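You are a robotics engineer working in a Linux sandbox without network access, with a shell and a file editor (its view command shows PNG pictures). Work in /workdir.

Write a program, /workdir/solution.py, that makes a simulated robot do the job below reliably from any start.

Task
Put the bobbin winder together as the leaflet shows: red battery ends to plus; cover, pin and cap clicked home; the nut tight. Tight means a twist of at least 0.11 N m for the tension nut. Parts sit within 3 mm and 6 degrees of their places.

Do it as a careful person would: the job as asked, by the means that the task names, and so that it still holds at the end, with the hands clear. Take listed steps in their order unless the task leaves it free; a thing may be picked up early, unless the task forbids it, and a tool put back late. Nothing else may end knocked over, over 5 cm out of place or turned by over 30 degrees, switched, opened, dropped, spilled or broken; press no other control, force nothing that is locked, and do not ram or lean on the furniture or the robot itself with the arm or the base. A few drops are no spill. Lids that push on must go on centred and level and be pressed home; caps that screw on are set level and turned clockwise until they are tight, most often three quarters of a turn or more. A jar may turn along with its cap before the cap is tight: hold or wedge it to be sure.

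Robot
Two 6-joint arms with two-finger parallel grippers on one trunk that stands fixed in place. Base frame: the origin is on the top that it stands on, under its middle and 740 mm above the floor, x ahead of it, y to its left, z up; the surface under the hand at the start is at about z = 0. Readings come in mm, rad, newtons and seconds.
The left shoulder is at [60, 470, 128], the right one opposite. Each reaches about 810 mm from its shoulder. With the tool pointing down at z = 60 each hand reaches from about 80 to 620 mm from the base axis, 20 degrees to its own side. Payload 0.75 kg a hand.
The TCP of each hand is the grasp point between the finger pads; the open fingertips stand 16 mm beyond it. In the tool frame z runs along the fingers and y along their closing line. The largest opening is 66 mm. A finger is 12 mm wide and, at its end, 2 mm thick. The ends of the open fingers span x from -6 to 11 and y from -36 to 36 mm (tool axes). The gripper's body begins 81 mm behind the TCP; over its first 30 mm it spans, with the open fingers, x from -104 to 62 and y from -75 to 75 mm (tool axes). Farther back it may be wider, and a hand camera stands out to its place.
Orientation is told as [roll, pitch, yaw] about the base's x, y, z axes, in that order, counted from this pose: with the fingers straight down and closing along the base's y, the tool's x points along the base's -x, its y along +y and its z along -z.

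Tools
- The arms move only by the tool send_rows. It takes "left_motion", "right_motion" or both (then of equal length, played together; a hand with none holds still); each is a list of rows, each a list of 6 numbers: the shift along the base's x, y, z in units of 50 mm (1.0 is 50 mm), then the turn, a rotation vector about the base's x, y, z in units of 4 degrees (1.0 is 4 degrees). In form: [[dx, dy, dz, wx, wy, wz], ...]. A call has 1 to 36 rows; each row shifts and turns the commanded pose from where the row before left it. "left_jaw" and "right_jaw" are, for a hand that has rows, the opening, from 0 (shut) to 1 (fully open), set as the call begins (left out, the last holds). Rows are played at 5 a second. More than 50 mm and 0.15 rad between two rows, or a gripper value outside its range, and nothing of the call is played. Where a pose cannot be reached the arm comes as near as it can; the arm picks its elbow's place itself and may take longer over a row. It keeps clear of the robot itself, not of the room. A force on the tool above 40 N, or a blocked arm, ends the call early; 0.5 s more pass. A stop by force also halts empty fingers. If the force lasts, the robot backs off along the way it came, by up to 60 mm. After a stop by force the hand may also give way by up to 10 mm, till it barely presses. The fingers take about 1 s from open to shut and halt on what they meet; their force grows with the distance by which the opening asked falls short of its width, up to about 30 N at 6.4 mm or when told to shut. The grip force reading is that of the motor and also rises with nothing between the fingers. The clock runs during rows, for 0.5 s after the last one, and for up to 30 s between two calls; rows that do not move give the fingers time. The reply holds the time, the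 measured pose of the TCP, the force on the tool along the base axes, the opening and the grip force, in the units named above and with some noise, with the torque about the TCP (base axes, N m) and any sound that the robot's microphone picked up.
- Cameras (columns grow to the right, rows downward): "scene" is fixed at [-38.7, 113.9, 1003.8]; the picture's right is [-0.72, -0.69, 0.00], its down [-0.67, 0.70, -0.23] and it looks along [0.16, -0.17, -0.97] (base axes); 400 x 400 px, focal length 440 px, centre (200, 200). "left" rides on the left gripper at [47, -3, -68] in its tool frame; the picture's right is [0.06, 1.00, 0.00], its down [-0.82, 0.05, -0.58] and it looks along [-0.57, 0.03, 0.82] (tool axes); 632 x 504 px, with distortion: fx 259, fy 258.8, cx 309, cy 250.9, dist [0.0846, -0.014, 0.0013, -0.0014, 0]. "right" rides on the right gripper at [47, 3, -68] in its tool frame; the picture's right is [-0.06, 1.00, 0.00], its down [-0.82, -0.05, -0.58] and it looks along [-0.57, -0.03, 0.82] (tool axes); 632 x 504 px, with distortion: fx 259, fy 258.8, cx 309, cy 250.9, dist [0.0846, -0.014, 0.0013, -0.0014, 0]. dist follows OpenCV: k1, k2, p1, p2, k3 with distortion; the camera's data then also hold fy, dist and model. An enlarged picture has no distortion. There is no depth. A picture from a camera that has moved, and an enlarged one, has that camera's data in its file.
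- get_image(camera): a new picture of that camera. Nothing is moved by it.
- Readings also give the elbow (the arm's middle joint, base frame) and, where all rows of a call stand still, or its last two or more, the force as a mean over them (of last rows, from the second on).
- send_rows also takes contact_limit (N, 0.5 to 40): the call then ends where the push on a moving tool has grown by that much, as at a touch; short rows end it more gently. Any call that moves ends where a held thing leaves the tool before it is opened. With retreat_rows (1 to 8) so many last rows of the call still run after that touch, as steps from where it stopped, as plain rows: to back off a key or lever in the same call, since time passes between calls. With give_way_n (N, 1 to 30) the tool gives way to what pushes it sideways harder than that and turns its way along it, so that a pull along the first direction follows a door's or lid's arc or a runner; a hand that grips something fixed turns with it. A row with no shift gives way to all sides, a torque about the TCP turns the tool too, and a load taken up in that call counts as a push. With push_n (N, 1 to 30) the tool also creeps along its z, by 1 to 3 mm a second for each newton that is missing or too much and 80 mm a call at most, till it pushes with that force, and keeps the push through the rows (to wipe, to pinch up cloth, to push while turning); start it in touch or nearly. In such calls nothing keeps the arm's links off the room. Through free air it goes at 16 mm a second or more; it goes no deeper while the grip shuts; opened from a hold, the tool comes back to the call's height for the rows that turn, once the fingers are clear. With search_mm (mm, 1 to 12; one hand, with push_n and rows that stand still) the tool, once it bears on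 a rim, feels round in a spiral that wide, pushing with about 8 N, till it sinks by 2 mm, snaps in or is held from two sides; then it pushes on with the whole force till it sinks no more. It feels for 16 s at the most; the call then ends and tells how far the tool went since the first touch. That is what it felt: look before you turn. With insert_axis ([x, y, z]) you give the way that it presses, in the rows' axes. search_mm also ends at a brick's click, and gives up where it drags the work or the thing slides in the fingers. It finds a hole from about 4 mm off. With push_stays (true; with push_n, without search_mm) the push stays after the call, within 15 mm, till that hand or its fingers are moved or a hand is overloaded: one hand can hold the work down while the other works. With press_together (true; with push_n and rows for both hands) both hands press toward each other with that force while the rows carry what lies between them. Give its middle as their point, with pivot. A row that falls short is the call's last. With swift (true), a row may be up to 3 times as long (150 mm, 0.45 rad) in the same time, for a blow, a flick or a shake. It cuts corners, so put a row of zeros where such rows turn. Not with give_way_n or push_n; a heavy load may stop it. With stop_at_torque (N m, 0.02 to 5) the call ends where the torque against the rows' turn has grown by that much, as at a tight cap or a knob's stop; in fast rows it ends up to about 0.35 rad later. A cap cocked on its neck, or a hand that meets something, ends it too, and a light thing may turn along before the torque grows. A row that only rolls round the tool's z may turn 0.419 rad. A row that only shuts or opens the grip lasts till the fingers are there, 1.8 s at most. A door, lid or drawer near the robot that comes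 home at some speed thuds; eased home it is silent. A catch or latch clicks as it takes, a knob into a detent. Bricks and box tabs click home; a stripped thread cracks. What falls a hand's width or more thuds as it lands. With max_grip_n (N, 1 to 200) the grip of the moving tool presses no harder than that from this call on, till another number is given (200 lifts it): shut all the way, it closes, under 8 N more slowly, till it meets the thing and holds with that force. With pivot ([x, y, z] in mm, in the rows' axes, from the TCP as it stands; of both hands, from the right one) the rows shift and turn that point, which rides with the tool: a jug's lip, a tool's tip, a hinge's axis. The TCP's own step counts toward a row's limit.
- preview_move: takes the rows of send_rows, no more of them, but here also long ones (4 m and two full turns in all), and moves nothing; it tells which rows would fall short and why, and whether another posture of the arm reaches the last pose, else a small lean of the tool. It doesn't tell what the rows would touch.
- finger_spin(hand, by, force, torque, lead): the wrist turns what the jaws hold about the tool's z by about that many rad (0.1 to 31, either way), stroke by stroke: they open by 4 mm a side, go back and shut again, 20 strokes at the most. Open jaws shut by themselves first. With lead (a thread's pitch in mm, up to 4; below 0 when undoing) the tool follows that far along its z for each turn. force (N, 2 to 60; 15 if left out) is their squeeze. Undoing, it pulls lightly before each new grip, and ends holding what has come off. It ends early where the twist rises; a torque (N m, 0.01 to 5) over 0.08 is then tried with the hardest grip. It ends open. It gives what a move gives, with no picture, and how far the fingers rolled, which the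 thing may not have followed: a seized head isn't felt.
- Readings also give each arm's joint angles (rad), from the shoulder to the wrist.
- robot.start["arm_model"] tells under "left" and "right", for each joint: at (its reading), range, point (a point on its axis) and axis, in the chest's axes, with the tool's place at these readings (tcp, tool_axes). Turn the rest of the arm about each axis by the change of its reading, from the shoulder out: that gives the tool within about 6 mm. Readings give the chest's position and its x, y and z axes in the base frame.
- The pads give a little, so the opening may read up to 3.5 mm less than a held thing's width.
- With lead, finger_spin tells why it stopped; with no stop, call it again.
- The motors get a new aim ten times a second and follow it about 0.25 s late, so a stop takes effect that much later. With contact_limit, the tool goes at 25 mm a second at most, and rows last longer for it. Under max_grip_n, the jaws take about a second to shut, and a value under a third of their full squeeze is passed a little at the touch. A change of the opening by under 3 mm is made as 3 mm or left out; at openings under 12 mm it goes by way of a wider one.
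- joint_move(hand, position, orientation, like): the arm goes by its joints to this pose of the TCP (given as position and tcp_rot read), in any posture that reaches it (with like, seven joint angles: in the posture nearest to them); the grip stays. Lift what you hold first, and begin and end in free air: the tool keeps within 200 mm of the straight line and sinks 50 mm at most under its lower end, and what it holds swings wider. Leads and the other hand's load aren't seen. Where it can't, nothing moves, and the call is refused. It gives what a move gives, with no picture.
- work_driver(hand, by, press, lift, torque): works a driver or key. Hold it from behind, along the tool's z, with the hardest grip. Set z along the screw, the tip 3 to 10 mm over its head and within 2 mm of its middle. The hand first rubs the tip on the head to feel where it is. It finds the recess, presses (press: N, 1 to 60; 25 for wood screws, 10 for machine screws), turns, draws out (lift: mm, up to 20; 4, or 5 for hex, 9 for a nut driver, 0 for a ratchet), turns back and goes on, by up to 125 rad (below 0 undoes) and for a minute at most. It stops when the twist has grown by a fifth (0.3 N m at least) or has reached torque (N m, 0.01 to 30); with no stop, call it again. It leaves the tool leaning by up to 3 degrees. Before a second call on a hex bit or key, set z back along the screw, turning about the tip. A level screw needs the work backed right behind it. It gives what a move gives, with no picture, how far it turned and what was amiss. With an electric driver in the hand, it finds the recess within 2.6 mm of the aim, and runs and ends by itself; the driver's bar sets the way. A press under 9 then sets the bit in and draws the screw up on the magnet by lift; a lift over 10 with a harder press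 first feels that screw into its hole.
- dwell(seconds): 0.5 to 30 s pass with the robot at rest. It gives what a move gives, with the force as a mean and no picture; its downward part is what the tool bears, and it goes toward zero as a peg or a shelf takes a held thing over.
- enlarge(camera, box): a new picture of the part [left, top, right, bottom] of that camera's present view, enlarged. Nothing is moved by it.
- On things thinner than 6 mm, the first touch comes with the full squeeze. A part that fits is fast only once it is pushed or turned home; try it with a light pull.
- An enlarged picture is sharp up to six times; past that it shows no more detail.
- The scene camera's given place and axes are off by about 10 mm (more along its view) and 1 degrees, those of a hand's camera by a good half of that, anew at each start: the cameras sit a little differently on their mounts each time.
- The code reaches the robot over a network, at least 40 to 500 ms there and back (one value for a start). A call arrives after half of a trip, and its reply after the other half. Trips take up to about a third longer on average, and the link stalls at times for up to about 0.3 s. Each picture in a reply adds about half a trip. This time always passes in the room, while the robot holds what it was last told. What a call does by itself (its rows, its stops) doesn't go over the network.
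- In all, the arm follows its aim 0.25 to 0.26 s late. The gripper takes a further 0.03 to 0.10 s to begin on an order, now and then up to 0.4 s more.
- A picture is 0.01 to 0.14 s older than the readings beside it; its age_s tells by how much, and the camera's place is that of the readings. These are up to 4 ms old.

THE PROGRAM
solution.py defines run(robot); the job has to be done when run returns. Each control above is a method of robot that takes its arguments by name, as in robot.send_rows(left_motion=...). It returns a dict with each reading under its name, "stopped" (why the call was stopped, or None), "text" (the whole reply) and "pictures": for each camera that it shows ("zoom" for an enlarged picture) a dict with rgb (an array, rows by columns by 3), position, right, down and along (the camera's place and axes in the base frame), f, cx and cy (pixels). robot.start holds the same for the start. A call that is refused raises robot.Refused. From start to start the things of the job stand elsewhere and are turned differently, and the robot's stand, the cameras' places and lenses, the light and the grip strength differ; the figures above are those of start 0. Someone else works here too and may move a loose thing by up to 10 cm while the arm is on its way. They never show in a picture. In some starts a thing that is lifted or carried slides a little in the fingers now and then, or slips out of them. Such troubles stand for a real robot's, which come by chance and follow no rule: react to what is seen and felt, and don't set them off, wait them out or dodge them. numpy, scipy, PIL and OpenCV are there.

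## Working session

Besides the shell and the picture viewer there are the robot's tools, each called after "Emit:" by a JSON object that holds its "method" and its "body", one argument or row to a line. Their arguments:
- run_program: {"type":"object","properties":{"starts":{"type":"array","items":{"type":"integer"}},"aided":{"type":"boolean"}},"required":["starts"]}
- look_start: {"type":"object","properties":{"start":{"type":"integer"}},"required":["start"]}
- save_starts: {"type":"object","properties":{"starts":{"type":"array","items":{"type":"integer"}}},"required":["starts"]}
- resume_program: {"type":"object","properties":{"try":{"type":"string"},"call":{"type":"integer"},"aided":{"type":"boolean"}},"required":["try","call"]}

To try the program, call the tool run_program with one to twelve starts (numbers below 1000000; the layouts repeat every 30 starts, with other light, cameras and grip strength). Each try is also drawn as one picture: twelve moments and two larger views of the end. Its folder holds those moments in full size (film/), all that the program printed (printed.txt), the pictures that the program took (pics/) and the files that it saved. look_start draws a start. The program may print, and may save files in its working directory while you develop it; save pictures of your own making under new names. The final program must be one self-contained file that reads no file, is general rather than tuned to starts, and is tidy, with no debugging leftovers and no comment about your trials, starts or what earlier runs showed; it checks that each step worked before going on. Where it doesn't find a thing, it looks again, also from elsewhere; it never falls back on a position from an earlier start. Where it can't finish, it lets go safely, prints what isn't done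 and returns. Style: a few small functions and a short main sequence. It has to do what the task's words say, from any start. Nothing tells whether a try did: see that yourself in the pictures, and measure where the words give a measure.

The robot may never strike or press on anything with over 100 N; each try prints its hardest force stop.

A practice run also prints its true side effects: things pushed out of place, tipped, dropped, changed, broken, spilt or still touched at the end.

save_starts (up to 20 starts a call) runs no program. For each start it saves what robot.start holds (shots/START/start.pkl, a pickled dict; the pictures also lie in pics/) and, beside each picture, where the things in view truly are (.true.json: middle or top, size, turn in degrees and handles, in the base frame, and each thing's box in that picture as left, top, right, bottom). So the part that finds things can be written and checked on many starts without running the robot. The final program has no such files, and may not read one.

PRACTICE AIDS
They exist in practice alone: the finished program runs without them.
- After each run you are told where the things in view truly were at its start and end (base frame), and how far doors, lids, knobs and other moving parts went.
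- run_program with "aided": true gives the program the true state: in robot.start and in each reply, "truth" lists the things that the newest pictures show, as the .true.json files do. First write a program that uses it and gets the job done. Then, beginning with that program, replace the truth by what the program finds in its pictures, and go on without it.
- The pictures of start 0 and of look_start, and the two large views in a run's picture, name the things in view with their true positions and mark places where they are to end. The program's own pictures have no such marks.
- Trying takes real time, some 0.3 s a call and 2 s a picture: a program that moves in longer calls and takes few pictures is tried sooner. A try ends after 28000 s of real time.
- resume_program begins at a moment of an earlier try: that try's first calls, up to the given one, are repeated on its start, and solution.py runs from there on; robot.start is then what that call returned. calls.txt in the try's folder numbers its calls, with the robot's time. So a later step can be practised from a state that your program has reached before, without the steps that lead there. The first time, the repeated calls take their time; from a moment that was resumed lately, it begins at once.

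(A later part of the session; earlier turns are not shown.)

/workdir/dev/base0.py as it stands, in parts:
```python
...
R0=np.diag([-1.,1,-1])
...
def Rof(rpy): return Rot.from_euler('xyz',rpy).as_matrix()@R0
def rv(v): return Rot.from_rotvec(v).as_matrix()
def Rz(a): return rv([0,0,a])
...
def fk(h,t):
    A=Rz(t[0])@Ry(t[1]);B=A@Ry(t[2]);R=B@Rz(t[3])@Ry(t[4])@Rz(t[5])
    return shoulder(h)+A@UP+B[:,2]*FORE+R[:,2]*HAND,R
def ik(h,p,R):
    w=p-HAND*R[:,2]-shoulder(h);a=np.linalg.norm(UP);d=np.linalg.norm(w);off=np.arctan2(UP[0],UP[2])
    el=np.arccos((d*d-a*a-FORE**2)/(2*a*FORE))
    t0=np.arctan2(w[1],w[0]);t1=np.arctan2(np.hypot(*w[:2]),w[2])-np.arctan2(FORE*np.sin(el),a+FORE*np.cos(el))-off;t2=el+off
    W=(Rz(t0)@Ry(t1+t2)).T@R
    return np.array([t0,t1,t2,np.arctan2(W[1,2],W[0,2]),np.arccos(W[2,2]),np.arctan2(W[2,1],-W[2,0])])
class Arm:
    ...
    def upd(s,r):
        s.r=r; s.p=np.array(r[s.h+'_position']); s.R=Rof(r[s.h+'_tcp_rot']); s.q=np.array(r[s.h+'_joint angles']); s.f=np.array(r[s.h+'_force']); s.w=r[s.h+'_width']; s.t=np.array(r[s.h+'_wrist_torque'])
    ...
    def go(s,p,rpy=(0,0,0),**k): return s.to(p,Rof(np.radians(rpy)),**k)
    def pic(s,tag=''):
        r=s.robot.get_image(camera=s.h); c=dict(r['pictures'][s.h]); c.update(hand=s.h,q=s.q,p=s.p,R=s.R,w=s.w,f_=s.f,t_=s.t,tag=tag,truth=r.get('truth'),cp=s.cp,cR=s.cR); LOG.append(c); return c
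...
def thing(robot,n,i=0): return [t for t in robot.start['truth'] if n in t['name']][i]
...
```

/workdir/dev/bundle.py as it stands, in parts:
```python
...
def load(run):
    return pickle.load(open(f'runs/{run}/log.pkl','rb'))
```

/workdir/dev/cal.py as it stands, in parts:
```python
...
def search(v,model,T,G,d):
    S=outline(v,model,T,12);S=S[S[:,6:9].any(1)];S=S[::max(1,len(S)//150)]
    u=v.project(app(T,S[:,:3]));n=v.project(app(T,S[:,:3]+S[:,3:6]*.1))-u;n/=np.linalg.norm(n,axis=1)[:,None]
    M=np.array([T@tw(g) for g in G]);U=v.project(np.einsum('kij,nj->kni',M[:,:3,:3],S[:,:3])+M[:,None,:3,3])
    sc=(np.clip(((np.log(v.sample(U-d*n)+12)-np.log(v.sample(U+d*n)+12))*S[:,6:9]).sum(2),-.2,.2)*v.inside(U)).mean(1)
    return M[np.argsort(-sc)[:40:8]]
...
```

Emit:
{"method": "run_program", "body": {
  "starts": [6]
}}

```text
start 6: the program ran to its end; ended at 420 s after 93 calls; force stops 3, the hardest at 60 N; side effects: none; picture: runs/012_start6/film.png
truly, at the start (base frame, mm): bobbin winder body middle [227.0, 104.0, 42.0], turned -93.0 degrees; battery middle [247.0, -112.0, 15.0], turned 122.0 degrees; battery middle [192.0, -115.0, 15.0], turned 122.0 degrees; spool rest middle [374.0, -162.0, 19.0], turned -88.0 degrees; piecing thread spool middle [377.0, -16.0, 28.0], turned 121.0 degrees; tension disc middle [306.0, -100.0, 18.0], turned -88.0 degrees; tension disc middle [308.0, -150.0, 18.0], turned -88.0 degrees; tension spring middle [276.0, -239.0, 15.0], turned 2.0 degrees; large bobbin middle [314.0, -300.0, 20.0], turned -88.0 degrees; battery cover middle [209.0, -271.0, 18.0], turned -111.0 degrees; spool pin middle [379.0, -297.0, 57.0], turned -88.0 degrees; spool cap middle [464.0, -326.0, 8.0], turned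 -8.0 degrees; tension nut middle [312.0, -250.0, 16.0], turned -88.0 degrees; grey parts tray middle [285.0, -201.0, 13.0], turned -88.0 degrees; bobbin winder leaflet middle [544.0, -34.0, 133.0], turned -92.0 degrees
truly, at the end (base frame, mm): bobbin winder body middle [227.0, 104.0, 42.0], turned -93.0 degrees; battery middle [247.0, -112.0, 15.0], turned 122.0 degrees; battery middle [192.0, -115.0, 15.0], turned 122.0 degrees; spool rest middle [374.0, -162.0, 19.0], turned -88.0 degrees; piecing thread spool middle [377.0, -16.0, 28.0], turned 121.0 degrees; tension disc middle [306.0, -100.0, 18.0], turned -88.0 degrees; tension disc middle [308.0, -150.0, 18.0], turned -88.0 degrees; tension spring middle [276.0, -239.0, 15.0], turned 2.0 degrees; large bobbin middle [314.0, -300.0, 20.0], turned -88.0 degrees; battery cover middle [209.0, -271.0, 18.0], turned -111.0 degrees; spool pin middle [379.0, -297.0, 57.0], turned -88.0 degrees; spool cap middle [464.0, -326.0, 8.0], turned -8.0 degrees; tension nut middle [312.0, -250.0, 16.0], turned -88.0 degrees; grey parts tray middle [285.0, -201.0, 13.0], turned -88.0 degrees; bobbin winder leaflet middle [544.0, -34.0, 133.0], turned -92.0 degrees
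50 [347.7 425.3  90.3] [-0.8 -0.5 -3.5] [ 0.01 -0.19  0.01] [ -43.16  159.3   -38.72  -29.3  -159.29  -16.33]
STOP stopped in row 1 (left hand): the force on the tool changed by as much as was asked; the commanded pose now lies on the row's line, as far along as the tool got ['stops so far: 3, the hardest at 60 N', "stopped in row 1 (left hand): the force on the tool changed by as much as was asked; the commanded pose now lies on the row's line, as far along as the tool got"]
time_s: 380.0
left_position: [350.7, 424.8, 88.5]
left_tcp_rot: [0.03, 0.014, 0.01]
left_force: [-0.5, 0.2, -1.1]
left_wrist_torque: [0.0, -0.18, 0.02]
left_width: 0.0
left_grip_force: 24.0
left_joint angles: [0.173, -0.082, 0.0, 2.152, -0.03, 1.091, 0.197]
left_elbow: [94.0, 464.1, 432.1]
right_position: [329.9, -400.0, 246.3]
right_tcp_rot: [0.005, 0.014, 0.499]
right_force: [-0.3, 0.1, -0.5]
right_wrist_torque: [0.02, 0.03, -0.02]
right_width: 66.0
right_grip_force: 0.2
right_joint angles: [0.253, -0.253, 0.0, 1.782, 0.002, 1.628, -0.246]
right_elbow: [43.0, -474.0, 432.9]
left joints allow a turn about the tool's z of: [3.142, -2.793]
chest position: [-0.1, -0.0, 127.9]
chest axes: [[1.0, 0.0, 0.0], [0.0, 1.0, 0.0], [0.0, 0.0, 1.0]]
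stops so far: 3, the hardest at 60 N
stopped in row 1 (left hand): the force on the tool changed by as much as was asked; the commanded pose now lies on the row's line, as far along as the tool got
[350.8 424.7  88.8] [-1.3  0.6 -1.1]
STOP None ['stops so far: 3, the hardest at 60 N']
time_s: 385.7
left_position: [352.6, 425.0, 29.5]
left_tcp_rot: [0.025, 0.0, 0.009]
left_force: [1.5, -1.0, 3.0]
left_mean force: [0.77, -0.37, 2.31]
left_wrist_torque: [0.01, 0.17, 0.04]
left_width: 0.0
left_grip_force: 24.4
left_joint angles: [0.169, 0.037, 0.0, 2.25, -0.031, 0.862, 0.197]
left_elbow: [129.3, 458.0, 426.0]
right_position: [329.9, -400.0, 246.3]
right_tcp_rot: [0.005, 0.014, 0.499]
right_force: [-0.6, -0.2, 0.1]
right_mean force: [0.11, 0.01, 0.03]
right_wrist_torque: [0.0, 0.0, -0.01]
right_width: 66.0
right_grip_force: 0.0
right_joint angles: [0.253, -0.253, 0.0, 1.782, 0.002, 1.628, -0.246]
right_elbow: [43.0, -474.0, 432.9]
left joints allow a turn about the tool's z of: [3.142, -2.793]
chest position: [-0.1, -0.0, 127.9]
chest axes: [[1.0, 0.0, 0.0], [0.0, 1.0, 0.0], [0.0, 0.0, 1.0]]
stops so far: 3, the hardest at 60 N
[351.9 425.2  28.8] [ 0.3 -0.8  1.9]
STOP None ['stops so far: 3, the hardest at 60 N']
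lift [-2.3  0.9 33.8] [0.031, 0.019, 0.01]
```

```bash
cd /workdir; head -70 runs/012_start6/printed.txt | cut -c1-330
```

```text
{'at': [0.00279, -0.06877, 0.0, 1.73014, -0.00227, 1.49016, -0.00105], 'range': [[-3.05433, 3.05433], [-1.81514, 1.22173], [0.0, 0.0], [0.03491, 3.10669], [-3.05433, 3.05433], [-1.8326, 2.19911], [-3.05433, 3.05433]], 'point': [[60.0, 470.0, -48.0], [60.0, 470.0, 0.0], [60.0, 470.0, 0.0], [98.8, 469.9, 303.4], [298.0, 469.3, 285
0 -140 right hand would fall short: row 1, 2 (row 1: the arm would meet the robot's body; short by 127.0 mm and 0.157 rad; no clear posture reaches the last pose from here)
0 -120 right hand would fall short: row 1, 2 (row 1: the arm would meet the robot's body; short by 127.0 mm and 0.157 rad; no clear posture reaches the last pose from here)
0 -100 right hand would fall short: row 1, 2 (row 1: the arm would meet the robot's body; short by 127.0 mm and 0.157 rad; no clear posture reaches the last pose from here)
0 -80 right hand would fall short: row 1, 2 (row 1: the arm would meet the robot's body; short by 127.0 mm and 0.157 rad; no clear posture reaches the last pose from here)
90 -140 right hand would fall short: row 1, 2 (row 1: the arm would meet the robot's body; short by 127.0 mm and 0.349 rad; no clear posture reaches the last pose from here)
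90 -120 right hand would fall short: row 1, 2 (row 1: the arm would meet the robot's body; short by 127.0 mm and 0.349 rad; no clear posture reaches the last pose from here)
90 -100 right hand would fall short: row 1, 2 (row 1: the arm would meet the robot's body; short by 127.0 mm and 0.349 rad; no clear posture reaches the last pose from here)
90 -80 right hand would fall short: row 1, 2 (row 1: the arm would meet the robot's body; short by 127.0 mm and 0.349 rad; no clear posture reaches the last pose from here)
180 -140 right hand would fall short: row 1, 2 (row 1: the arm would meet the robot's body; short by 126.0 mm and 0.838 rad; no clear posture reaches the last pose from here)
180 -120 right hand would fall short: row 1, 2 (row 1: the arm would meet the robot's body; short by 126.0 mm and 0.838 rad; no clear posture reaches the last pose from here)
180 -100 right hand would fall short: row 1, 2 (row 1: the arm would meet the robot's body; short by 126.0 mm and 0.838 rad; no clear posture reaches the last pose from here)
180 -80 right hand would fall short: row 1, 2 (row 1: the arm would meet the robot's body; short by 126.0 mm and 0.838 rad; no clear posture reaches the last pose from here)
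-60 -140 right hand would fall short: row 1, 2 (row 1: the arm would meet the robot's body; short by 126.0 mm and 0.489 rad; no clear posture reaches the last pose from here)
-60 -120 right hand would fall short: row 1, 2 (row 1: the arm would meet the robot's body; short by 126.0 mm and 0.489 rad; no clear posture reaches the last pose from here)
-60 -100 right hand would fall short: row 1, 2 (row 1: the arm would meet the robot's body; short by 126.0 mm and 0.489 rad; no clear posture reaches the last pose from here)
-60 -80 right hand would fall short: row 1, 2 (row 1: the arm would meet the robot's body; short by 126.0 mm and 0.489 rad; no clear posture reaches the last pose from here)
{'stopped': None, 'right hand would fall short': "row 1, 2 (row 1: the arm would meet the robot's body; short by 126.0 mm and 0.489 rad; no clear posture reaches the last pose from here)", 'pictures': {}}
STOP stopped in row 4 (left hand): the force on the tool passed its limit at 46 N (the readings are from after the stop); the commanded pose is now the measured one ['stops so far: 1, the hardest at 46 N', 'stopped in row 4 (left hand): the force on the tool passed its limit at 46 N (the readings are from after the stop); the co
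STOP stopped in row 4 (left hand): the force on the tool passed its limit at 52 N (the readings are from after the stop); the commanded pose is now the measured one ['stops so far: 2, the hardest at 52 N', 'stopped in row 4 (left hand): the force on the tool passed its limit at 52 N (the readings are from after the stop); the co
STOP stopped in row 2 (left hand): the force on the tool passed its limit at 60 N (the readings are from after the stop); the commanded pose is now the measured one ['stops so far: 3, the hardest at 60 N', 'stopped in row 2 (left hand): the force on the tool passed its limit at 60 N (the readings are from after the stop); the co
STOP None ['stops so far: 3, the hardest at 60 N']
STOP None ['stops so far: 3, the hardest at 60 N']
STOP None ['stops so far: 3, the hardest at 60 N']
STOP None ['stops so far: 3, the hardest at 60 N']
STOP None ['stops so far: 3, the hardest at 60 N']
STOP None ['stops so far: 3, the hardest at 60 N']
STOP None ['stops so far: 3, the hardest at 60 N']
STOP None ['stops so far: 3, the hardest at 60 N']
STOP None ['stops so far: 3, the hardest at 60 N']
STOP None ['stops so far: 3, the hardest at 60 N']
STOP None ['stops so far: 3, the hardest at 60 N']
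STOP None ['stops so far: 3, the hardest at 60 N']
STOP None ['stops so far: 3, the hardest at 60 N']
STOP None ['stops so far: 3, the hardest at 60 N']
STOP None ['stops so far: 3, the hardest at 60 N']
STOP None ['stops so far: 3, the hardest at 60 N']
STOP None ['stops so far: 3, the hardest at 60 N']
STOP None ['stops so far: 3, the hardest at 60 N']
STOP None ['stops so far: 3, the hardest at 60 N']
40 [351.5 424.6  93. ] [0.6 0.1 2.4] [-0.03  0.16 -0.01] [ -44.45  192.38  -28.52  -27.27 -170.53  -19.87]
STOP None ['stops so far: 3, the hardest at 60 N']
35 [352.2 424.5  88.4] [1.2 1.2 2. ] [0.04 0.18 0.  ] [ -44.52  193.16  -28.49  -27.5  -171.34  -19.44]
STOP None ['stops so far: 3, the hardest at 60 N']
30 [351.7 424.3  83.5] [ 0.3 -0.2  2.7] [0.02 0.2  0.01] [ -43.32  198.27  -34.55  -28.23 -168.42  -19.4 ]
STOP None ['stops so far: 3, the hardest at 60 N']
25 [352.2 424.3  78.6] [ 0.2 -0.2  3.8] [-0.02  0.19  0.03] [ -43.6   199.16  -35.89  -28.51 -167.97  -19.11]
STOP None ['stops so far: 3, the hardest at 60 N']
20 [352.2 424.4  73.1] [0.3 0.3 1.9] [0.01 0.17 0.02] [ -43.94  200.44  -40.09  -28.86 -165.05  -18.78]
STOP None ['stops so far: 3, the hardest at 60 N']
15 [352.9 424.2  68.2] [1.1 0.2 1.9] [-0.01  0.2   0.03] [ -43.68  200.53  -40.61  -29.17 -164.63  -17.93]
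STOP None ['stops so far: 3, the hardest at 60 N']
10 [352.5 424.2  63.1] [1.1 0.2 2.4] [0.03 0.17 0.01] [ -43.45  203.55  -45.45  -29.52 -162.82  -17.04]
STOP None ['stops so far: 3, the hardest at 60 N']
5 [352.7 424.   58. ] [0.5 0.  2.1] [0.   0.18 0.03] [ -42.9   204.61  -48.07  -29.89 -161.28  -15.84]
STOP None ['stops so far: 3, the hardest at 60 N']
0 [352.4 423.9  53.4] [0.4 0.1 2.9] [-0.02  0.17  0.02] [ -42.39  208.16  -51.76  -30.25 -161.17  -14.71]
STOP None ['stops so far: 3, the hardest at 60 N']
-5 [352.3 423.8  47.9] [0.4 0.3 1.8] [0.04 0.16 0.03] [ -42.    209.13  -56.12  -30.69 -157.8   -13.56]
STOP None ['stops so far: 3, the hardest at 60 N']
-10 [352.9 424.1  43. ] [0.2 0.2 2.7] [-0.02  0.12  0.04] [ -43.34  209.52  -57.34  -31.11 -156.94  -14.22]
STOP None ['stops so far: 3, the hardest at 60 N']
-15 [352.7 423.8  38.8] [ 0.  -0.5  2.5] [0.02 0.15 0.05] [ -42.23  213.44  -60.12  -31.49 -158.11  -12.5 ]
STOP None ['stops so far: 3, the hardest at 60 N']
-20 [353.2 423.7  32.5] [1.3 0.2 2.8] [0.01 0.19 0.04] [ -42.19  210.55  -63.32  -32.08 -152.04  -11.53]
STOP None ['stops so far: 3, the hardest at 60 N']
-25 [352.9 423.9  27.9] [ 0.3 -0.8  3.4] [0.02 0.16 0.  ] [ -42.68  213.92  -67.35  -32.55 -151.37  -11.29]
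STOP None ['stops so far: 3, the hardest at 60 N']
-30 [352.9 424.   23.2] [ 0.9 -0.5  2.3] [0.02 0.18 0.03] [ -43.01  216.12  -70.41  -33.05 -150.51  -10.87]
STOP None ['stops so far: 3, the hardest at 60 N']
```

View /workdir/runs/012_start6/film.png

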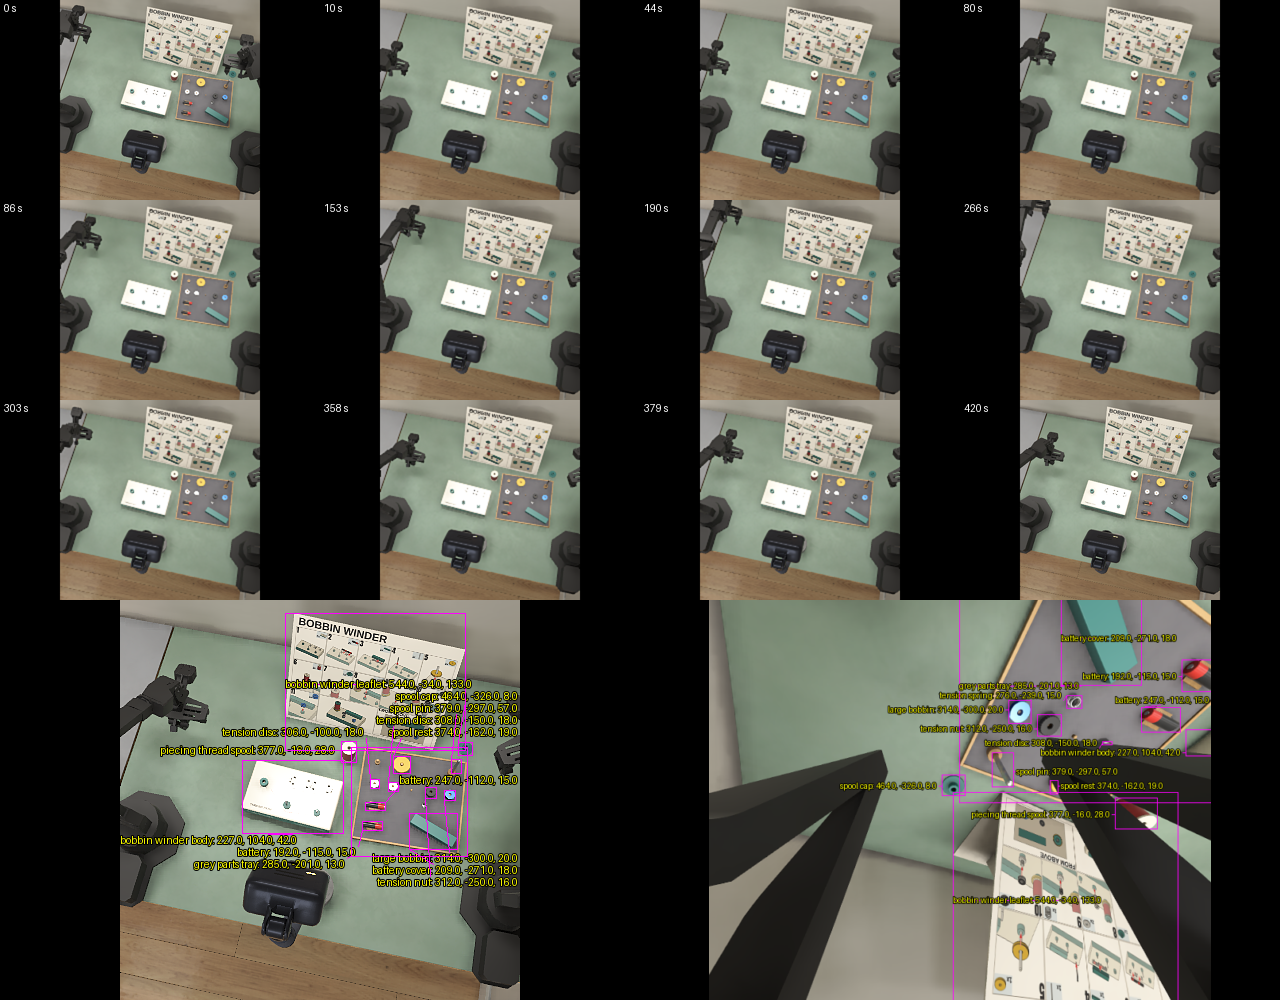

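```bash
cd /workdir; cat > /tmp/p.py <<'EOF'
import pickle,numpy as np,sys
sys.path.insert(0,'dev')
from base0 import *
D=pickle.load(open('runs/012_start6/data.pkl','rb'))
for d in D:
    if d['tag'] and d['tag'][0] in('pre','at','dwell'):
        p,R=fk('left',d['t']);print(d['tag'],p.round(),R[:,2],((d['c']-d['t'])*1000).round(1),d['f'])
EOF
python /tmp/p.py; grep -v "^STOP None" runs/012_start6/printed.txt | sed -n '19,21p' | cut -c1-200; sed -n 1,12p runs/012_start6/calls.txt | cut -c1-200
```

```text
('pre', 0, 1) [259. 477. 101.] [-0.02  0.02 -1.  ] [  7.5 -21.2   1.9   1.4  -3.    1. ] [4.9 0.2 0.4]
('at', 0, 1) [268. 471.  96.] [-0.02  0.01 -1.  ] [  3.3   0.8 -14.1  -7.7  -4.7   5.6] [-5.1  1.  -0.8]
('pre', 0, -1) [280. 462.  92.] [-0.02 -0.02 -1.  ] [ -1.6   4.6 -14.9  -4.1  -5.1   0.1] [-4.1  0.8 -0.5]
('at', 0, -1) [275. 468.  96.] [-0.01 -0.   -1.  ] [  5.5 -23.8   4.5   2.3   7.3   4.5] [ 4.8 -1.  -0.8]
('dwell', 0, 0) [272. 470.  96.] [-0.01 -0.   -1.  ] [  2.3 -14.6  -4.1   0.1   4.6   4.3] [ 1.8 -0.6 -1.7]
('pre', 1, 1) [332. 478.  66.] [-0.02  0.02 -1.  ] [  2.   -1.2 -12.4   4.1  -6.9   1.4] [-4.4 -0.8  0.3]
('at', 1, 1) [345. 471.  57.] [-0.02  0.   -1.  ] [ -3.8  -1.6 -10.9  -0.2  -6.5  -7.7] [-4.9 -0.2  0.6]
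('pre', 1, -1) [356. 461.  46.] [-0.02 -0.02 -1.  ] [ -2.4  -0.1 -14.7  -2.9  -3.6   0.6] [-4.   1.4  1. ]
('at', 1, -1) [350. 469.  52.] [-0.02 -0.   -1.  ] [  3.  -28.4   1.1   2.6   4.4   3.5] [ 5.8 -0.1 -1.7]
('dwell', 1, 0) [348. 470.  53.] [-0.02 -0.   -1.  ] [ -0.1 -19.4  -4.5   2.5   0.9   2.5] [ 1.4  0.4 -0.6]
('pre', 2, 1) [431. 480.  71.] [-0.    0.02 -1.  ] [  3.6   3.8 -18.9   1.    5.7   7.9] [-5.6  0.1 -0.3]
('at', 2, 1) [441. 472.  56.] [-0.02  0.01 -1.  ] [ -1.5   1.7 -19.1  -5.9   0.5  -3.6] [-5.   0.3  0.5]
('pre', 2, -1) [452. 459.  40.] [-0.03 -0.02 -1.  ] [ -2.5   0.3 -17.1  -2.1  -3.7  -7.2] [-5.4  0.   0.3]
('at', 2, -1) [446. 468.  46.] [-0.03 -0.   -1.  ] [  2.8 -34.4  -1.1   4.7   5.5   0.5] [ 6.6 -0.8 -0.8]
('dwell', 2, 0) [444. 470.  49.] [-0.03 -0.   -1.  ] [ -1.3 -23.   -7.1   4.6   2.1  -1.6] [ 1.   0.3 -1.2]
('pre', 3, 1) [510. 482.  74.] [-0.01  0.02 -1.  ] [  1.9  -0.  -18.8   3.3   5.4   0.5] [-7.1  0.1 -0.5]
('at', 3, 1) [519. 472.  55.] [-0.02  0.   -1.  ] [ -3.5  -1.6 -15.8  -3.3  -6.5  -0.3] [-7.7  0.4 -0.3]
('pre', 3, -1) [528. 458.  34.] [-0.03 -0.02 -1.  ] [ -1.8  -6.1 -11.3  -4.5 -10.1  -5.6] [-7.2 -0.2  1.2]
('at', 3, -1) [523. 468.  40.] [-0.04 -0.   -1.  ] [  2.1 -44.4   2.6   4.5   2.8   2.4] [ 7.4 -0.6 -2.8]
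('dwell', 3, 0) [521. 469.  45.] [-0.03 -0.   -1.  ] [  0.4 -29.6  -5.8   3.3   0.4   1.2] [ 1.3  0.3 -1.4]
('pre', 4, 1) [582. 484.  77.] [-0.04  0.02 -1.  ] [  1.8  11.3 -41.9   4.9 -10.9   2.3] [-7.3  0.   5.8]
('at', 4, 1) [582. 480.  75.] [-0.03  0.01 -1.  ] [-14.   72.6 -79.7 -11.1 -23.9   0.6] [-4.1 -0.7  2.5]
('pre', 4, -1) [582. 478.  75.] [-0.03  0.   -1.  ] [ -34.8  132.9 -110.9  -27.   -48.   -22.5] [-3.3 -0.1  2.9]
('at', 4, -1) [574. 492.  87.] [-0.04  0.02 -1.  ] [-33.9 104.5 -96.9 -24.1 -47.1 -20. ] [10.4  0.   0.7]
('dwell', 4, 0) [574. 494.  93.] [-0.03  0.02 -1.  ] [-36.1 116.5 -97.3 -24.9 -51.7 -21.3] [ 2.4  0.3 -0.4]
('pre', 5, 1) [310. 504. 275.] [-0.01  0.04 -1.  ] [ -79.    53.3  109.5  -19.3 -173.6  -75.8] [4.2 0.7 2. ]
('at', 5, 1) [319. 494. 268.] [-0.01  0.03 -1.  ] [ -69.6   87.5   78.7  -31.  -176.2  -66.6] [-3.1  0.1 -2.6]
('pre', 5, -1) [335. 484. 259.] [-0.02  0.   -1.  ] [ -66.    93.2   67.   -30.7 -176.   -55.6] [-4.1 -0.2 -2. ]
('at', 5, -1) [328. 493. 266.] [-0.01  0.02 -1.  ] [ -71.7   59.8   96.5  -19.9 -167.1  -67.1] [ 4.5 -0.4  2.3]
('dwell', 5, 0) [324. 494. 266.] [-0.02  0.02 -1.  ] [ -72.8   67.7   91.7  -22.2 -173.9  -68.6] [ 0.6  0.1 -0.8]
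('pre', 6, 1) [480. 508. 285.] [-0.    0.05 -1.  ] [ -45.7   68.    55.8  -26.  -128.8  -42.6] [-8.2 -0.7 -6. ]
('at', 6, 1) [496. 495. 267.] [-0.02  0.03 -1.  ] [ -42.2   71.3   47.7  -33.7 -137.9  -36.8] [-7.8  0.3 -4. ]
('pre', 6, -1) [511. 480. 247.] [-0.02  0.   -1.  ] [ -40.8   85.3   22.1  -27.2 -123.3  -30.3] [-8.8 -0.1 -4.2]
('at', 6, -1) [504. 493. 251.] [-0.04  0.02 -1.  ] [ -42.3   33.3   53.5  -22.8 -126.1  -33.8] [ 2.3 -0.4 -1.6]
('dwell', 6, 0) [501. 494. 257.] [-0.03  0.02 -1.  ] [ -44.7   46.    55.   -24.6 -130.2  -34.7] [3.5 0.7 0.8]
('pre', 7, 1) [457. 504. 152.] [ 0.46  0.05 -0.89] [ -58.8  121.1   14.7    5.4 -164.7  -47.7] [6.4 1.1 1. ]
('at', 7, 1) [463. 495. 145.] [ 0.46  0.03 -0.89] [ -59.1  155.3  -13.8   -6.4 -163.   -35.2] [-5.2  0.2 -0.5]
('pre', 7, -1) [475. 484. 132.] [ 0.45  0.01 -0.89] [ -57.5  159.7  -25.8  -11.2 -158.   -35.2] [-5.2  0.   0. ]
('at', 7, -1) [470. 494. 139.] [ 0.46  0.02 -0.89] [ -58.7  126.    -0.3    3.7 -149.4  -44.3] [ 5.8  0.  -1. ]
('dwell', 7, 0) [467. 494. 141.] [ 0.46  0.03 -0.89] [ -57.6  136.2   -7.3   -0.1 -152.5  -40.4] [ 1.3 -0.2 -1.2]
('pre', 8, 1) [456. 506. 168.] [-0.39  0.04 -0.92] [-39.5 124.5 -49.6 -40.9 -81.7 -43.8] [-6.3 -0.6 -2.8]
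('at', 8, 1) [465. 495. 148.] [-0.41  0.03 -0.91] [-39.2 133.6 -67.8 -48.1 -83.4 -38.7] [-6.1  0.3 -1.6]
('pre', 8, -1) [475. 482. 126.] [-0.41  0.01 -0.91] [-39.1 141.4 -87.6 -43.5 -72.7 -31.6] [-8.2  0.7 -1.4]
('at', 8, -1) [470. 492. 133.] [-0.43  0.02 -0.9 ] [-36.5  92.1 -56.1 -38.8 -75.  -34.8] [ 3.9 -0.3 -2.2]
('dwell', 8, 0) [468. 494. 139.] [-0.42  0.02 -0.91] [-38.8 106.6 -58.9 -40.  -77.7 -33.8] [ 1.6  0.6 -0.6]
STOP stopped in row 4 (left hand): the force on the tool passed its limit at 46 N (the readings are from after the stop); the commanded pose is now the measured one ['stops so far: 1, the hardest at 4
STOP stopped in row 4 (left hand): the force on the tool passed its limit at 52 N (the readings are from after the stop); the commanded pose is now the measured one ['stops so far: 2, the hardest at 5
STOP stopped in row 2 (left hand): the force on the tool passed its limit at 60 N (the readings are from after the stop); the commanded pose is now the measured one ['stops so far: 3, the hardest at 6
1 1.5 s joint_move
2 2.7 s joint_move
3 3.0 s preview_move
4 3.2 s preview_move
5 3.5 s preview_move
6 3.7 s preview_move
7 4.0 s preview_move
8 4.2 s preview_move
9 4.4 s preview_move
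10 4.7 s preview_move
11 4.9 s preview_move
12 5.1 s preview_move
```

```bash
cd /workdir
cat > dev/e7.py <<'EOF'
import re
def jm(A,t):
    p,R=fk(A.h,t);r=A.robot.joint_move(hand=A.h,position=list(p),orientation=list(Rot.from_matrix(R@R0).as_euler('xyz')));A.upd(r);A.cp,A.cR=p,R
def prev(A,poses):
    rows=[];p0,Rr=A.cp,A.cR
    for p,R in poses:
        rows.append(list(np.r_[(np.array(p)-p0)/50,np.degrees(Rot.from_matrix(R@Rr.T).as_rotvec())/4]));p0,Rr=np.array(p,float),R
    t=A.robot.preview_move(**{A.h+'_motion':rows})['text'];m=re.search(r'row (\d+)',t);w=re.search(r'\(row \d+: ([^;]*)',t)
    return (np.round(poses[int(m[1])-1][0]),w and w[1][:40]) if m and 'short' in t else t[:40]
def main(robot):
    L,R=Arm(robot,'left'),Arm(robot,'right')
    jm(L,ik('left',np.array([300,400,250.]),Rof([0,0,-.5])))
    jm(R,ik('right',np.array([300,-250,150.]),Rof([0,0,.7])))
    D=np.radians
    for yaw in(0,45,90,135,180,-45):
      for lean in(0,20):
        Rr=Rz(D(yaw))@R0;Rl=rv([D(lean),0,0])@Rr
        print('pole',yaw,lean,prev(R,[([200,-220,100],Rof([0,0,D(yaw+40)/2])),([100,-200,60],Rr),([0,-200,50],Rl)]+[([0,y,50],Rl) for y in range(-190,-20,10)]))
    for yaw in(0,90,180,-90):
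        Rr=Rz(D(yaw+14))@R0
        for z in(50,200):
            print('base',yaw,z,prev(R,[([340,-350,150],Rof([0,0,D(yaw+40)/2]))]+[([60+r*np.cos(.25),-470+r*np.sin(.25),z],Rr) for r in range(280,90,-10)]))
    for yaw in(0,90,180,-60):
        Rr=Rz(D(yaw))@R0
        print('polex',yaw,prev(R,[([250,-100,150],Rof([0,0,D(yaw+40)/2]))]+[([x,0,50],Rr) for x in range(250,40,-10)]))
    for yaw in(0,90):
        Rr=Rz(D(yaw))@R0
        print('down',yaw,prev(R,[([300,-250,z],Rr) for z in range(60,-30,-5)]))
    c=np.array(thing(robot,'leaflet')['centre'])
    for p,yaw in([c[0]-230,-250,250],35),([c[0]-130,-330,150],70),([c[0]-260,-100,260],10):
        R.go(p,(0,0,yaw),jaw=0,still=3);R.pic()
    print(thing(robot,'leaflet'))
EOF
cat dev/base0.py dev/e7.py > solution.py
```

```text
(no output)
```

Emit:
{"method": "run_program", "body": {
  "starts": [6],
  "aided": true
}}

```text
start 6: the program ran to its end; ended at 18 s after 34 calls; force stops 0; side effects: none; picture: runs/013_start6/film.png
truly, at the start (base frame, mm): bobbin winder body middle [227.0, 104.0, 42.0], turned -93.0 degrees; battery middle [247.0, -112.0, 15.0], turned 122.0 degrees; battery middle [192.0, -115.0, 15.0], turned 122.0 degrees; spool rest middle [374.0, -162.0, 19.0], turned -88.0 degrees; piecing thread spool middle [377.0, -16.0, 28.0], turned 121.0 degrees; tension disc middle [306.0, -100.0, 18.0], turned -88.0 degrees; tension disc middle [308.0, -150.0, 18.0], turned -88.0 degrees; tension spring middle [276.0, -239.0, 15.0], turned 2.0 degrees; large bobbin middle [314.0, -300.0, 20.0], turned -88.0 degrees; battery cover middle [209.0, -271.0, 18.0], turned -111.0 degrees; spool pin middle [379.0, -297.0, 57.0], turned -88.0 degrees; spool cap middle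 [464.0, -326.0, 8.0], turned -8.0 degrees; tension nut middle [312.0, -250.0, 16.0], turned -88.0 degrees; grey parts tray middle [285.0, -201.0, 13.0], turned -88.0 degrees; bobbin winder leaflet middle [544.0, -34.0, 133.0], turned -92.0 degrees
truly, at the end (base frame, mm): bobbin winder body middle [227.0, 104.0, 42.0], turned -93.0 degrees; battery middle [247.0, -112.0, 15.0], turned 122.0 degrees; battery middle [192.0, -115.0, 15.0], turned 122.0 degrees; spool rest middle [374.0, -162.0, 19.0], turned -88.0 degrees; piecing thread spool middle [377.0, -16.0, 28.0], turned 121.0 degrees; tension disc middle [306.0, -100.0, 18.0], turned -88.0 degrees; tension disc middle [308.0, -150.0, 18.0], turned -88.0 degrees; tension spring middle [276.0, -239.0, 15.0], turned 2.0 degrees; large bobbin middle [314.0, -300.0, 20.0], turned -88.0 degrees; battery cover middle [209.0, -271.0, 18.0], turned -111.0 degrees; spool pin middle [379.0, -297.0, 57.0], turned -88.0 degrees; spool cap middle [464.0, -326.0, 8.0], turned -8.0 degrees; tension nut middle [312.0, -250.0, 16.0], turned -88.0 degrees; grey parts tray middle [285.0, -201.0, 13.0], turned -88.0 degrees; bobbin winder leaflet middle [544.0, -34.0, 133.0], turned -92.0 degrees
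pole 0 0 (array([ 100, -200,   60]), "the arm would meet the robot's body")
pole 0 20 (array([ 100, -200,   60]), "the arm would meet the robot's body")
pole 45 0 (array([ 100, -200,   60]), "the arm would meet the robot's body")
pole 45 20 (array([ 100, -200,   60]), "the arm would meet the robot's body")
pole 90 0 (array([ 100, -200,   60]), "the arm would meet the robot's body")
pole 90 20 (array([ 100, -200,   60]), "the arm would meet the robot's body")
pole 135 0 (array([ 100, -200,   60]), "the arm would meet the robot's body")
pole 135 20 (array([ 100, -200,   60]), "the arm would meet the robot's body")
pole 180 0 (array([ 100, -200,   60]), "the arm would meet the robot's body")
pole 180 20 (array([ 100, -200,   60]), "the arm would meet the robot's body")
pole -45 0 (array([ 100, -200,   60]), "the arm would meet the robot's body")
pole -45 20 (array([ 100, -200,   60]), "the arm would meet the robot's body")
base 0 50 (array([ 176., -440.,   50.]), "the arm would meet the robot's body")
base 0 200 every row is in reach
base 90 50 (array([ 215., -430.,   50.]), "the arm would meet the robot's body")
base 90 200 every row is in reach
base 180 50 (array([ 331., -401.,   50.]), 'joint 6 at its end (1 is at the shoulder')
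base 180 200 (array([ 331., -401.,  200.]), 'joint 6 at its end (1 is at the shoulder')
base -90 50 (array([ 215., -430.,   50.]), "the arm would meet the robot's body")
base -90 200 every row is in reach
polex 0 (array([160,   0,  50]), "the arm would meet the robot's body")
polex 90 (array([160,   0,  50]), "the arm would meet the robot's body")
polex 180 (array([160,   0,  50]), "the arm would meet the robot's body")
polex -60 (array([160,   0,  50]), "the arm would meet the robot's body")
down 0 every row is in reach
down 90 every row is in reach
{'name': 'bobbin winder leaflet', 'centre': [544.0, -34.0, 133.0], 'size': [420.0, 193.0, 265.0], 'yaw': -92.0, 'tilt': 0, 'foot_top_z': [0.0, 265.0]}
```

```bash
cd /workdir; cat > dev/e7.py <<'EOF'
import re
def jm(A,t):
    p,R=fk(A.h,t);r=A.robot.joint_move(hand=A.h,position=list(p),orientation=list(Rot.from_matrix(R@R0).as_euler('xyz')));A.upd(r);A.cp,A.cR=p,R
def prev(A,poses):
    rows=[];p0,Rr=A.cp,A.cR
    for p,R in poses:
        rows.append(list(np.r_[(np.array(p)-p0)/50,np.degrees(Rot.from_matrix(R@Rr.T).as_rotvec())/4]));p0,Rr=np.array(p,float),R
    t=A.robot.preview_move(**{A.h+'_motion':rows})['text'];m=re.search(r'short: row ([\d, ]+)',t)
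    bad=[int(k) for k in re.findall(r'\d+',m[1])] if m else []
    return ''.join('#' if k+1 in bad else '.' for k in range(len(poses))),t
def main(robot):
    L,R=Arm(robot,'left'),Arm(robot,'right')
    jm(L,ik('left',np.array([300,400,250.]),Rof([0,0,-.5])))
    jm(R,ik('right',np.array([300,-250,150.]),Rof([0,0,.7])))
    D=np.radians
    for y in range(-410,61,30):
        o=''
        for z,lean in(30,0),(100,0),(200,0),(30,30):
            Rr=rv([0,D(lean),0])@Rz(D(45))@R0
            s,t=prev(R,[([x,y,z],Rr) for x in range(270,-51,-10)]);o+=s[::-1]+' '
        print(str(y).rjust(4),o)
    print(t)
EOF
cat dev/base0.py dev/e7.py > solution.py
```

```text
(no output)
```

Emit:
{"method": "run_program", "body": {
  "starts": [6,14]
}}

```text
start 6: the program ran to its end; ended at 18 s after 66 calls; force stops 0; side effects: none; picture: runs/014_start6/film.png
truly, at the start (base frame, mm): bobbin winder body middle [227.0, 104.0, 42.0], turned -93.0 degrees; battery middle [247.0, -112.0, 15.0], turned 122.0 degrees; battery middle [192.0, -115.0, 15.0], turned 122.0 degrees; spool rest middle [374.0, -162.0, 19.0], turned -88.0 degrees; piecing thread spool middle [377.0, -16.0, 28.0], turned 121.0 degrees; tension disc middle [306.0, -100.0, 18.0], turned -88.0 degrees; tension disc middle [308.0, -150.0, 18.0], turned -88.0 degrees; tension spring middle [276.0, -239.0, 15.0], turned 2.0 degrees; large bobbin middle [314.0, -300.0, 20.0], turned -88.0 degrees; battery cover middle [209.0, -271.0, 18.0], turned -111.0 degrees; spool pin middle [379.0, -297.0, 57.0], turned -88.0 degrees; spool cap middle [464.0, -326.0, 8.0], turned -8.0 degrees; tension nut middle [312.0, -250.0, 16.0], turned -88.0 degrees; grey parts tray middle [285.0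, -201.0, 13.0], turned -88.0 degrees; bobbin winder leaflet middle [544.0, -34.0, 133.0], turned -92.0 degrees
truly, at the end (base frame, mm): bobbin winder body middle [227.0, 104.0, 42.0], turned -93.0 degrees; battery middle [247.0, -112.0, 15.0], turned 122.0 degrees; battery middle [192.0, -115.0, 15.0], turned 122.0 degrees; spool rest middle [374.0, -162.0, 19.0], turned -88.0 degrees; piecing thread spool middle [377.0, -16.0, 28.0], turned 121.0 degrees; tension disc middle [306.0, -100.0, 18.0], turned -88.0 degrees; tension disc middle [308.0, -150.0, 18.0], turned -88.0 degrees; tension spring middle [276.0, -239.0, 15.0], turned 2.0 degrees; large bobbin middle [314.0, -300.0, 20.0], turned -88.0 degrees; battery cover middle [209.0, -271.0, 18.0], turned -111.0 degrees; spool pin middle [379.0, -297.0, 57.0], turned -88.0 degrees; tension nut middle [312.0, -250.0, 16.0], turned -88.0 degrees; grey parts tray middle [285.0, -201.0, 13.0], turned -88.0 degrees; bobbin winder leaflet middle [544.0, -34.0, 133.0], turned -92.0 degrees
-410 ##########################....... #######################.......... #############.................... #######################.......... 
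-380 #####################............ ####################............. #############.................... ####################............. 
-350 ####################............. #################................ ##############................... #################................ 
-320 ################................. ###############.................. ###############.................. ##############................... 
-290 ###############.................. ###############.................. ###############.................. #####............................ 
-260 ################................. ################................. ################................. ######........................... 
-230 #################................ #################................ #################................ #######.......................... 
-200 ##################............... ##################............... ##################............... ########......................... 
-170 ##################............... ##################............... ##################............... ########......................... 
-140 ###################.............. ###################.............. ###################.............. #########........................ 
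-110 ####################............. ####################............. ####################............. ##########....................... 
 -80 ####################............. ####################............. ####################............. ##########....................... 
 -50 #####################............ #####################............ #####################............ #############.................... 
 -20 ######################........... ######################........... ######################........... ##############................... 
  10 ######################........... ######################........... ######################........... #############.................... 
  40 #######################.......... #######################.......... #######################........## #############.................... 
right hand would fall short: row 21, 22, 23, 24, 25, 26, 27, 28, 29, 30, 31, 32, 33 (row 21: the arm would meet the robot's body; short by 10.0 mm and 0.0 rad; no clear posture reaches the last pose from here)

start 14: the program ran to its end; ended at 12 s after 66 calls; force stops 0; side effects: none; picture: runs/014_start14/film.png
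truly, at the start (base frame, mm): bobbin winder body middle [115.0, 215.0, 42.0], turned 83.0 degrees; battery middle [159.0, -50.0, 15.0], turned 166.0 degrees; battery middle [104.0, -50.0, 15.0], turned 166.0 degrees; spool rest middle [284.0, -105.0, 19.0], turned -90.0 degrees; piecing thread spool middle [-21.0, -93.0, 28.0], turned 90.0 degrees; tension disc middle [219.0, -40.0, 18.0], turned -90.0 degrees; tension disc middle [219.0, -90.0, 18.0], turned -90.0 degrees; tension spring middle [219.0, -140.0, 15.0], turned -90.0 degrees; large bobbin middle [219.0, -240.0, 20.0], turned -90.0 degrees; battery cover middle [284.0, -367.0, 10.0], turned 167.0 degrees; spool pin middle [284.0, -240.0, 57.0], turned -90.0 degrees; spool cap middle [320.0, -184.0, 19.0], turned -158.0 degrees; tension nut middle [153.0, -171.0, 16.0], turned 19.0 degrees; bobbin winder leaflet middle [459.0, -33.0, 133.0], turned -90.0 degrees; grey parts tray middle [194.0, -140.0, 13.0], turned -90.0 degrees
truly, at the end (base frame, mm): bobbin winder body middle [115.0, 215.0, 42.0], turned 83.0 degrees; battery middle [159.0, -50.0, 15.0], turned 166.0 degrees; battery middle [104.0, -50.0, 15.0], turned 166.0 degrees; spool rest middle [284.0, -105.0, 19.0], turned -90.0 degrees; piecing thread spool middle [-21.0, -93.0, 28.0], turned 90.0 degrees; tension disc middle [219.0, -40.0, 18.0], turned -90.0 degrees; tension disc middle [219.0, -90.0, 18.0], turned -90.0 degrees; tension spring middle [219.0, -140.0, 15.0], turned -90.0 degrees; large bobbin middle [219.0, -240.0, 20.0], turned -90.0 degrees; battery cover middle [284.0, -367.0, 10.0], turned 167.0 degrees; spool pin middle [284.0, -240.0, 57.0], turned -90.0 degrees; spool cap middle [320.0, -184.0, 19.0], turned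 -158.0 degrees; tension nut middle [153.0, -171.0, 16.0], turned 19.0 degrees; grey parts tray middle [194.0, -140.0, 13.0], turned -90.0 degrees; bobbin winder leaflet middle [459.0, -33.0, 133.0], turned -90.0 degrees
-410 ##########################....... #######################.......... #############.................... #######################.......... 
-380 #####################............ ###################.............. #############.................... ####################............. 
-350 ####################............. #################................ ##############................... #################................ 
-320 ################................. ###############.................. ###############.................. ##############................... 
-290 ###############.................. ###############.................. ###############.................. #####............................ 
-260 ################................. ################................. ################................. ######........................... 
-230 #################................ #################................ #################................ #######.......................... 
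-200 ##################............... ##################............... ##################............... ########......................... 
-170 ##################............... ##################............... ##################............... ########......................... 
-140 ###################.............. ###################.............. ###################.............. #########........................ 
-110 ####################............. ####################............. ####################............. ##########....................... 
 -80 ####################............. ####################............. ####################............. ##########....................... 
 -50 #####################............ #####################............ #####################............ #############.................... 
 -20 ######################........... ######################........... ######################........... ##############................... 
  10 #######################.......... #######################.......... #######################.......... #############.................... 
  40 #######################.......... #######################.......... #######################........## #############.................... 
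right hand would fall short: row 21, 22, 23, 24, 25, 26, 27, 28, 29, 30, 31, 32, 33 (row 21: the arm would meet the robot's body; short by 11.0 mm and 0.0 rad; no clear posture reaches the last pose from here)
```

```bash
cd /workdir; python - <<'EOF'
import json,glob,numpy as np
for s in range(30):
    T={}
    for f in glob.glob(f'/workdir/shots/{s}/pics/*.true.json'):
        d=json.load(open(f));d=d if isinstance(d,list) else d.get('things',d)
        for t in d: T[t['name']]=t
    b=T['bobbin winder body'];a=np.radians(b['yaw']);R=np.array([[np.cos(a),-np.sin(a)],[np.sin(a),np.cos(a)]]);o=''
    for n,p in(('sock',(-80,10)),('stud',(-5,-34)),('spin',(75,-34)),('b1',(12,36)),('b2',(68,36))):
        q=R@p+b['centre'][:2]-[60,470];o+=f' {n} {np.degrees(np.arctan2(-q[1],q[0])):.0f}/{np.hypot(*q):.0f}'
    print(s,o)
EOF
python - <<'EOF'
s=open('/workdir/dev/e7.py').read()
s=s[:s.index('def main')]+'''def main(robot):
    L,R=Arm(robot,'left'),Arm(robot,'right')
    jm(R,ik('right',np.array([300,-400,250.]),Rof([0,0,.5])))
    jm(L,ik('left',np.array([300,250,200.]),Rof([0,0,-.7])))
    D=np.radians
    for A,sg in(L,-1),(L,1),(R,1):
      for t1,t2 in(-.5,1.6),(-.2,2),(0,1.5),(.3,1.6),(.6,1.),(1,.5),(0,.5),(-1,1.):
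        s,t=prev(A,[fk(A.h,np.array([D(a)*sg,t1,t2,0,min(2,np.pi-t1-t2),0])) for a in[40,60]+list(range(70,104))]);print(A.h,sg,t1,t2,s)
    for a in 80,88,100,110:
        p,Rr=fk('left',np.array([-D(a),0,1.3,0,1.84,0]))
        try: r=robot.joint_move(hand='left',position=list(p),orientation=list(Rot.from_matrix(Rr@R0).as_euler('xyz')));print(a,p,r['left_position'],r['left_joint angles'])
        except robot.Refused as e: print(a,p,e)
'''
open('/workdir/dev/e8.py','w').write(s)
EOF
cat dev/base0.py dev/e8.py > solution.py
```

```text
0  sock 62/382 stud 59/297 spin 65/221 b1 73/308 b2 79/261
1  sock 49/440 stud 58/378 spin 70/372 b1 61/445 b2 69/442
2  sock 51/282 stud 62/345 spin 63/424 b1 52/377 b2 54/431
3  sock 70/202 stud 77/283 spin 74/362 b1 63/292 b2 63/348
4  sock 76/362 stud 65/405 spin 54/420 b1 61/338 b2 52/351
5  sock 35/312 stud 50/330 spin 58/395 b1 44/390 b2 49/431
6  sock 58/339 stud 70/383 spin 74/458 b1 62/430 b2 65/479
7  sock 64/225 stud 79/279 spin 82/357 b1 68/318 b2 71/370
8  sock 74/352 stud 60/322 spin 48/272 b1 68/262 b2 59/221
9  sock 53/223 stud 73/244 spin 82/313 b1 65/302 b2 71/345
10  sock 70/369 stud 58/394 spin 46/391 b1 56/322 b2 46/321
11  sock 73/451 stud 62/411 spin 54/351 b1 69/358 b2 64/311
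12  sock 46/371 stud 53/293 spin 68/264 b1 61/350 b2 70/334
13  sock 56/363 stud 63/287 spin 79/263 b1 71/346 b2 80/333
14  sock 84/335 stud 72/278 spin 62/209 b1 85/240 b2 81/185
15  sock 62/212 stud 79/264 spin 83/342 b1 67/305 b2 71/356
16  sock 76/334 stud 61/347 spin 48/337 b1 61/275 b2 50/267
17  sock 43/358 stud 57/335 spin 69/373 b1 56/407 b2 63/429
18  sock 57/337 stud 69/380 spin 73/454 b1 61/428 b2 65/476
19  sock 61/277 stud 73/336 spin 75/415 b1 63/372 b2 66/425
20  sock 72/415 stud 61/385 spin 51/334 b1 67/326 b2 60/284
21  sock 64/378 stud 60/293 spin 65/217 b1 74/302 b2 80/254
22  sock 56/238 stud 71/288 spin 75/365 b1 61/331 b2 65/381
23  sock 45/295 stud 61/264 spin 76/299 b1 60/336 b2 69/357
24  sock 59/356 stud 68/286 spin 84/272 b1 74/349 b2 83/342
25  sock 57/313 stud 72/328 spin 80/392 b1 66/390 b2 72/429
26  sock 52/288 stud 65/338 spin 69/415 b1 56/381 b2 59/431
27  sock 60/233 stud 77/278 spin 82/354 b1 67/324 b2 71/373
28  sock 42/371 stud 55/325 spin 68/341 b1 56/396 b2 64/406
29  sock 80/404 stud 68/362 spin 59/302 b1 77/310 b2 71/262
```

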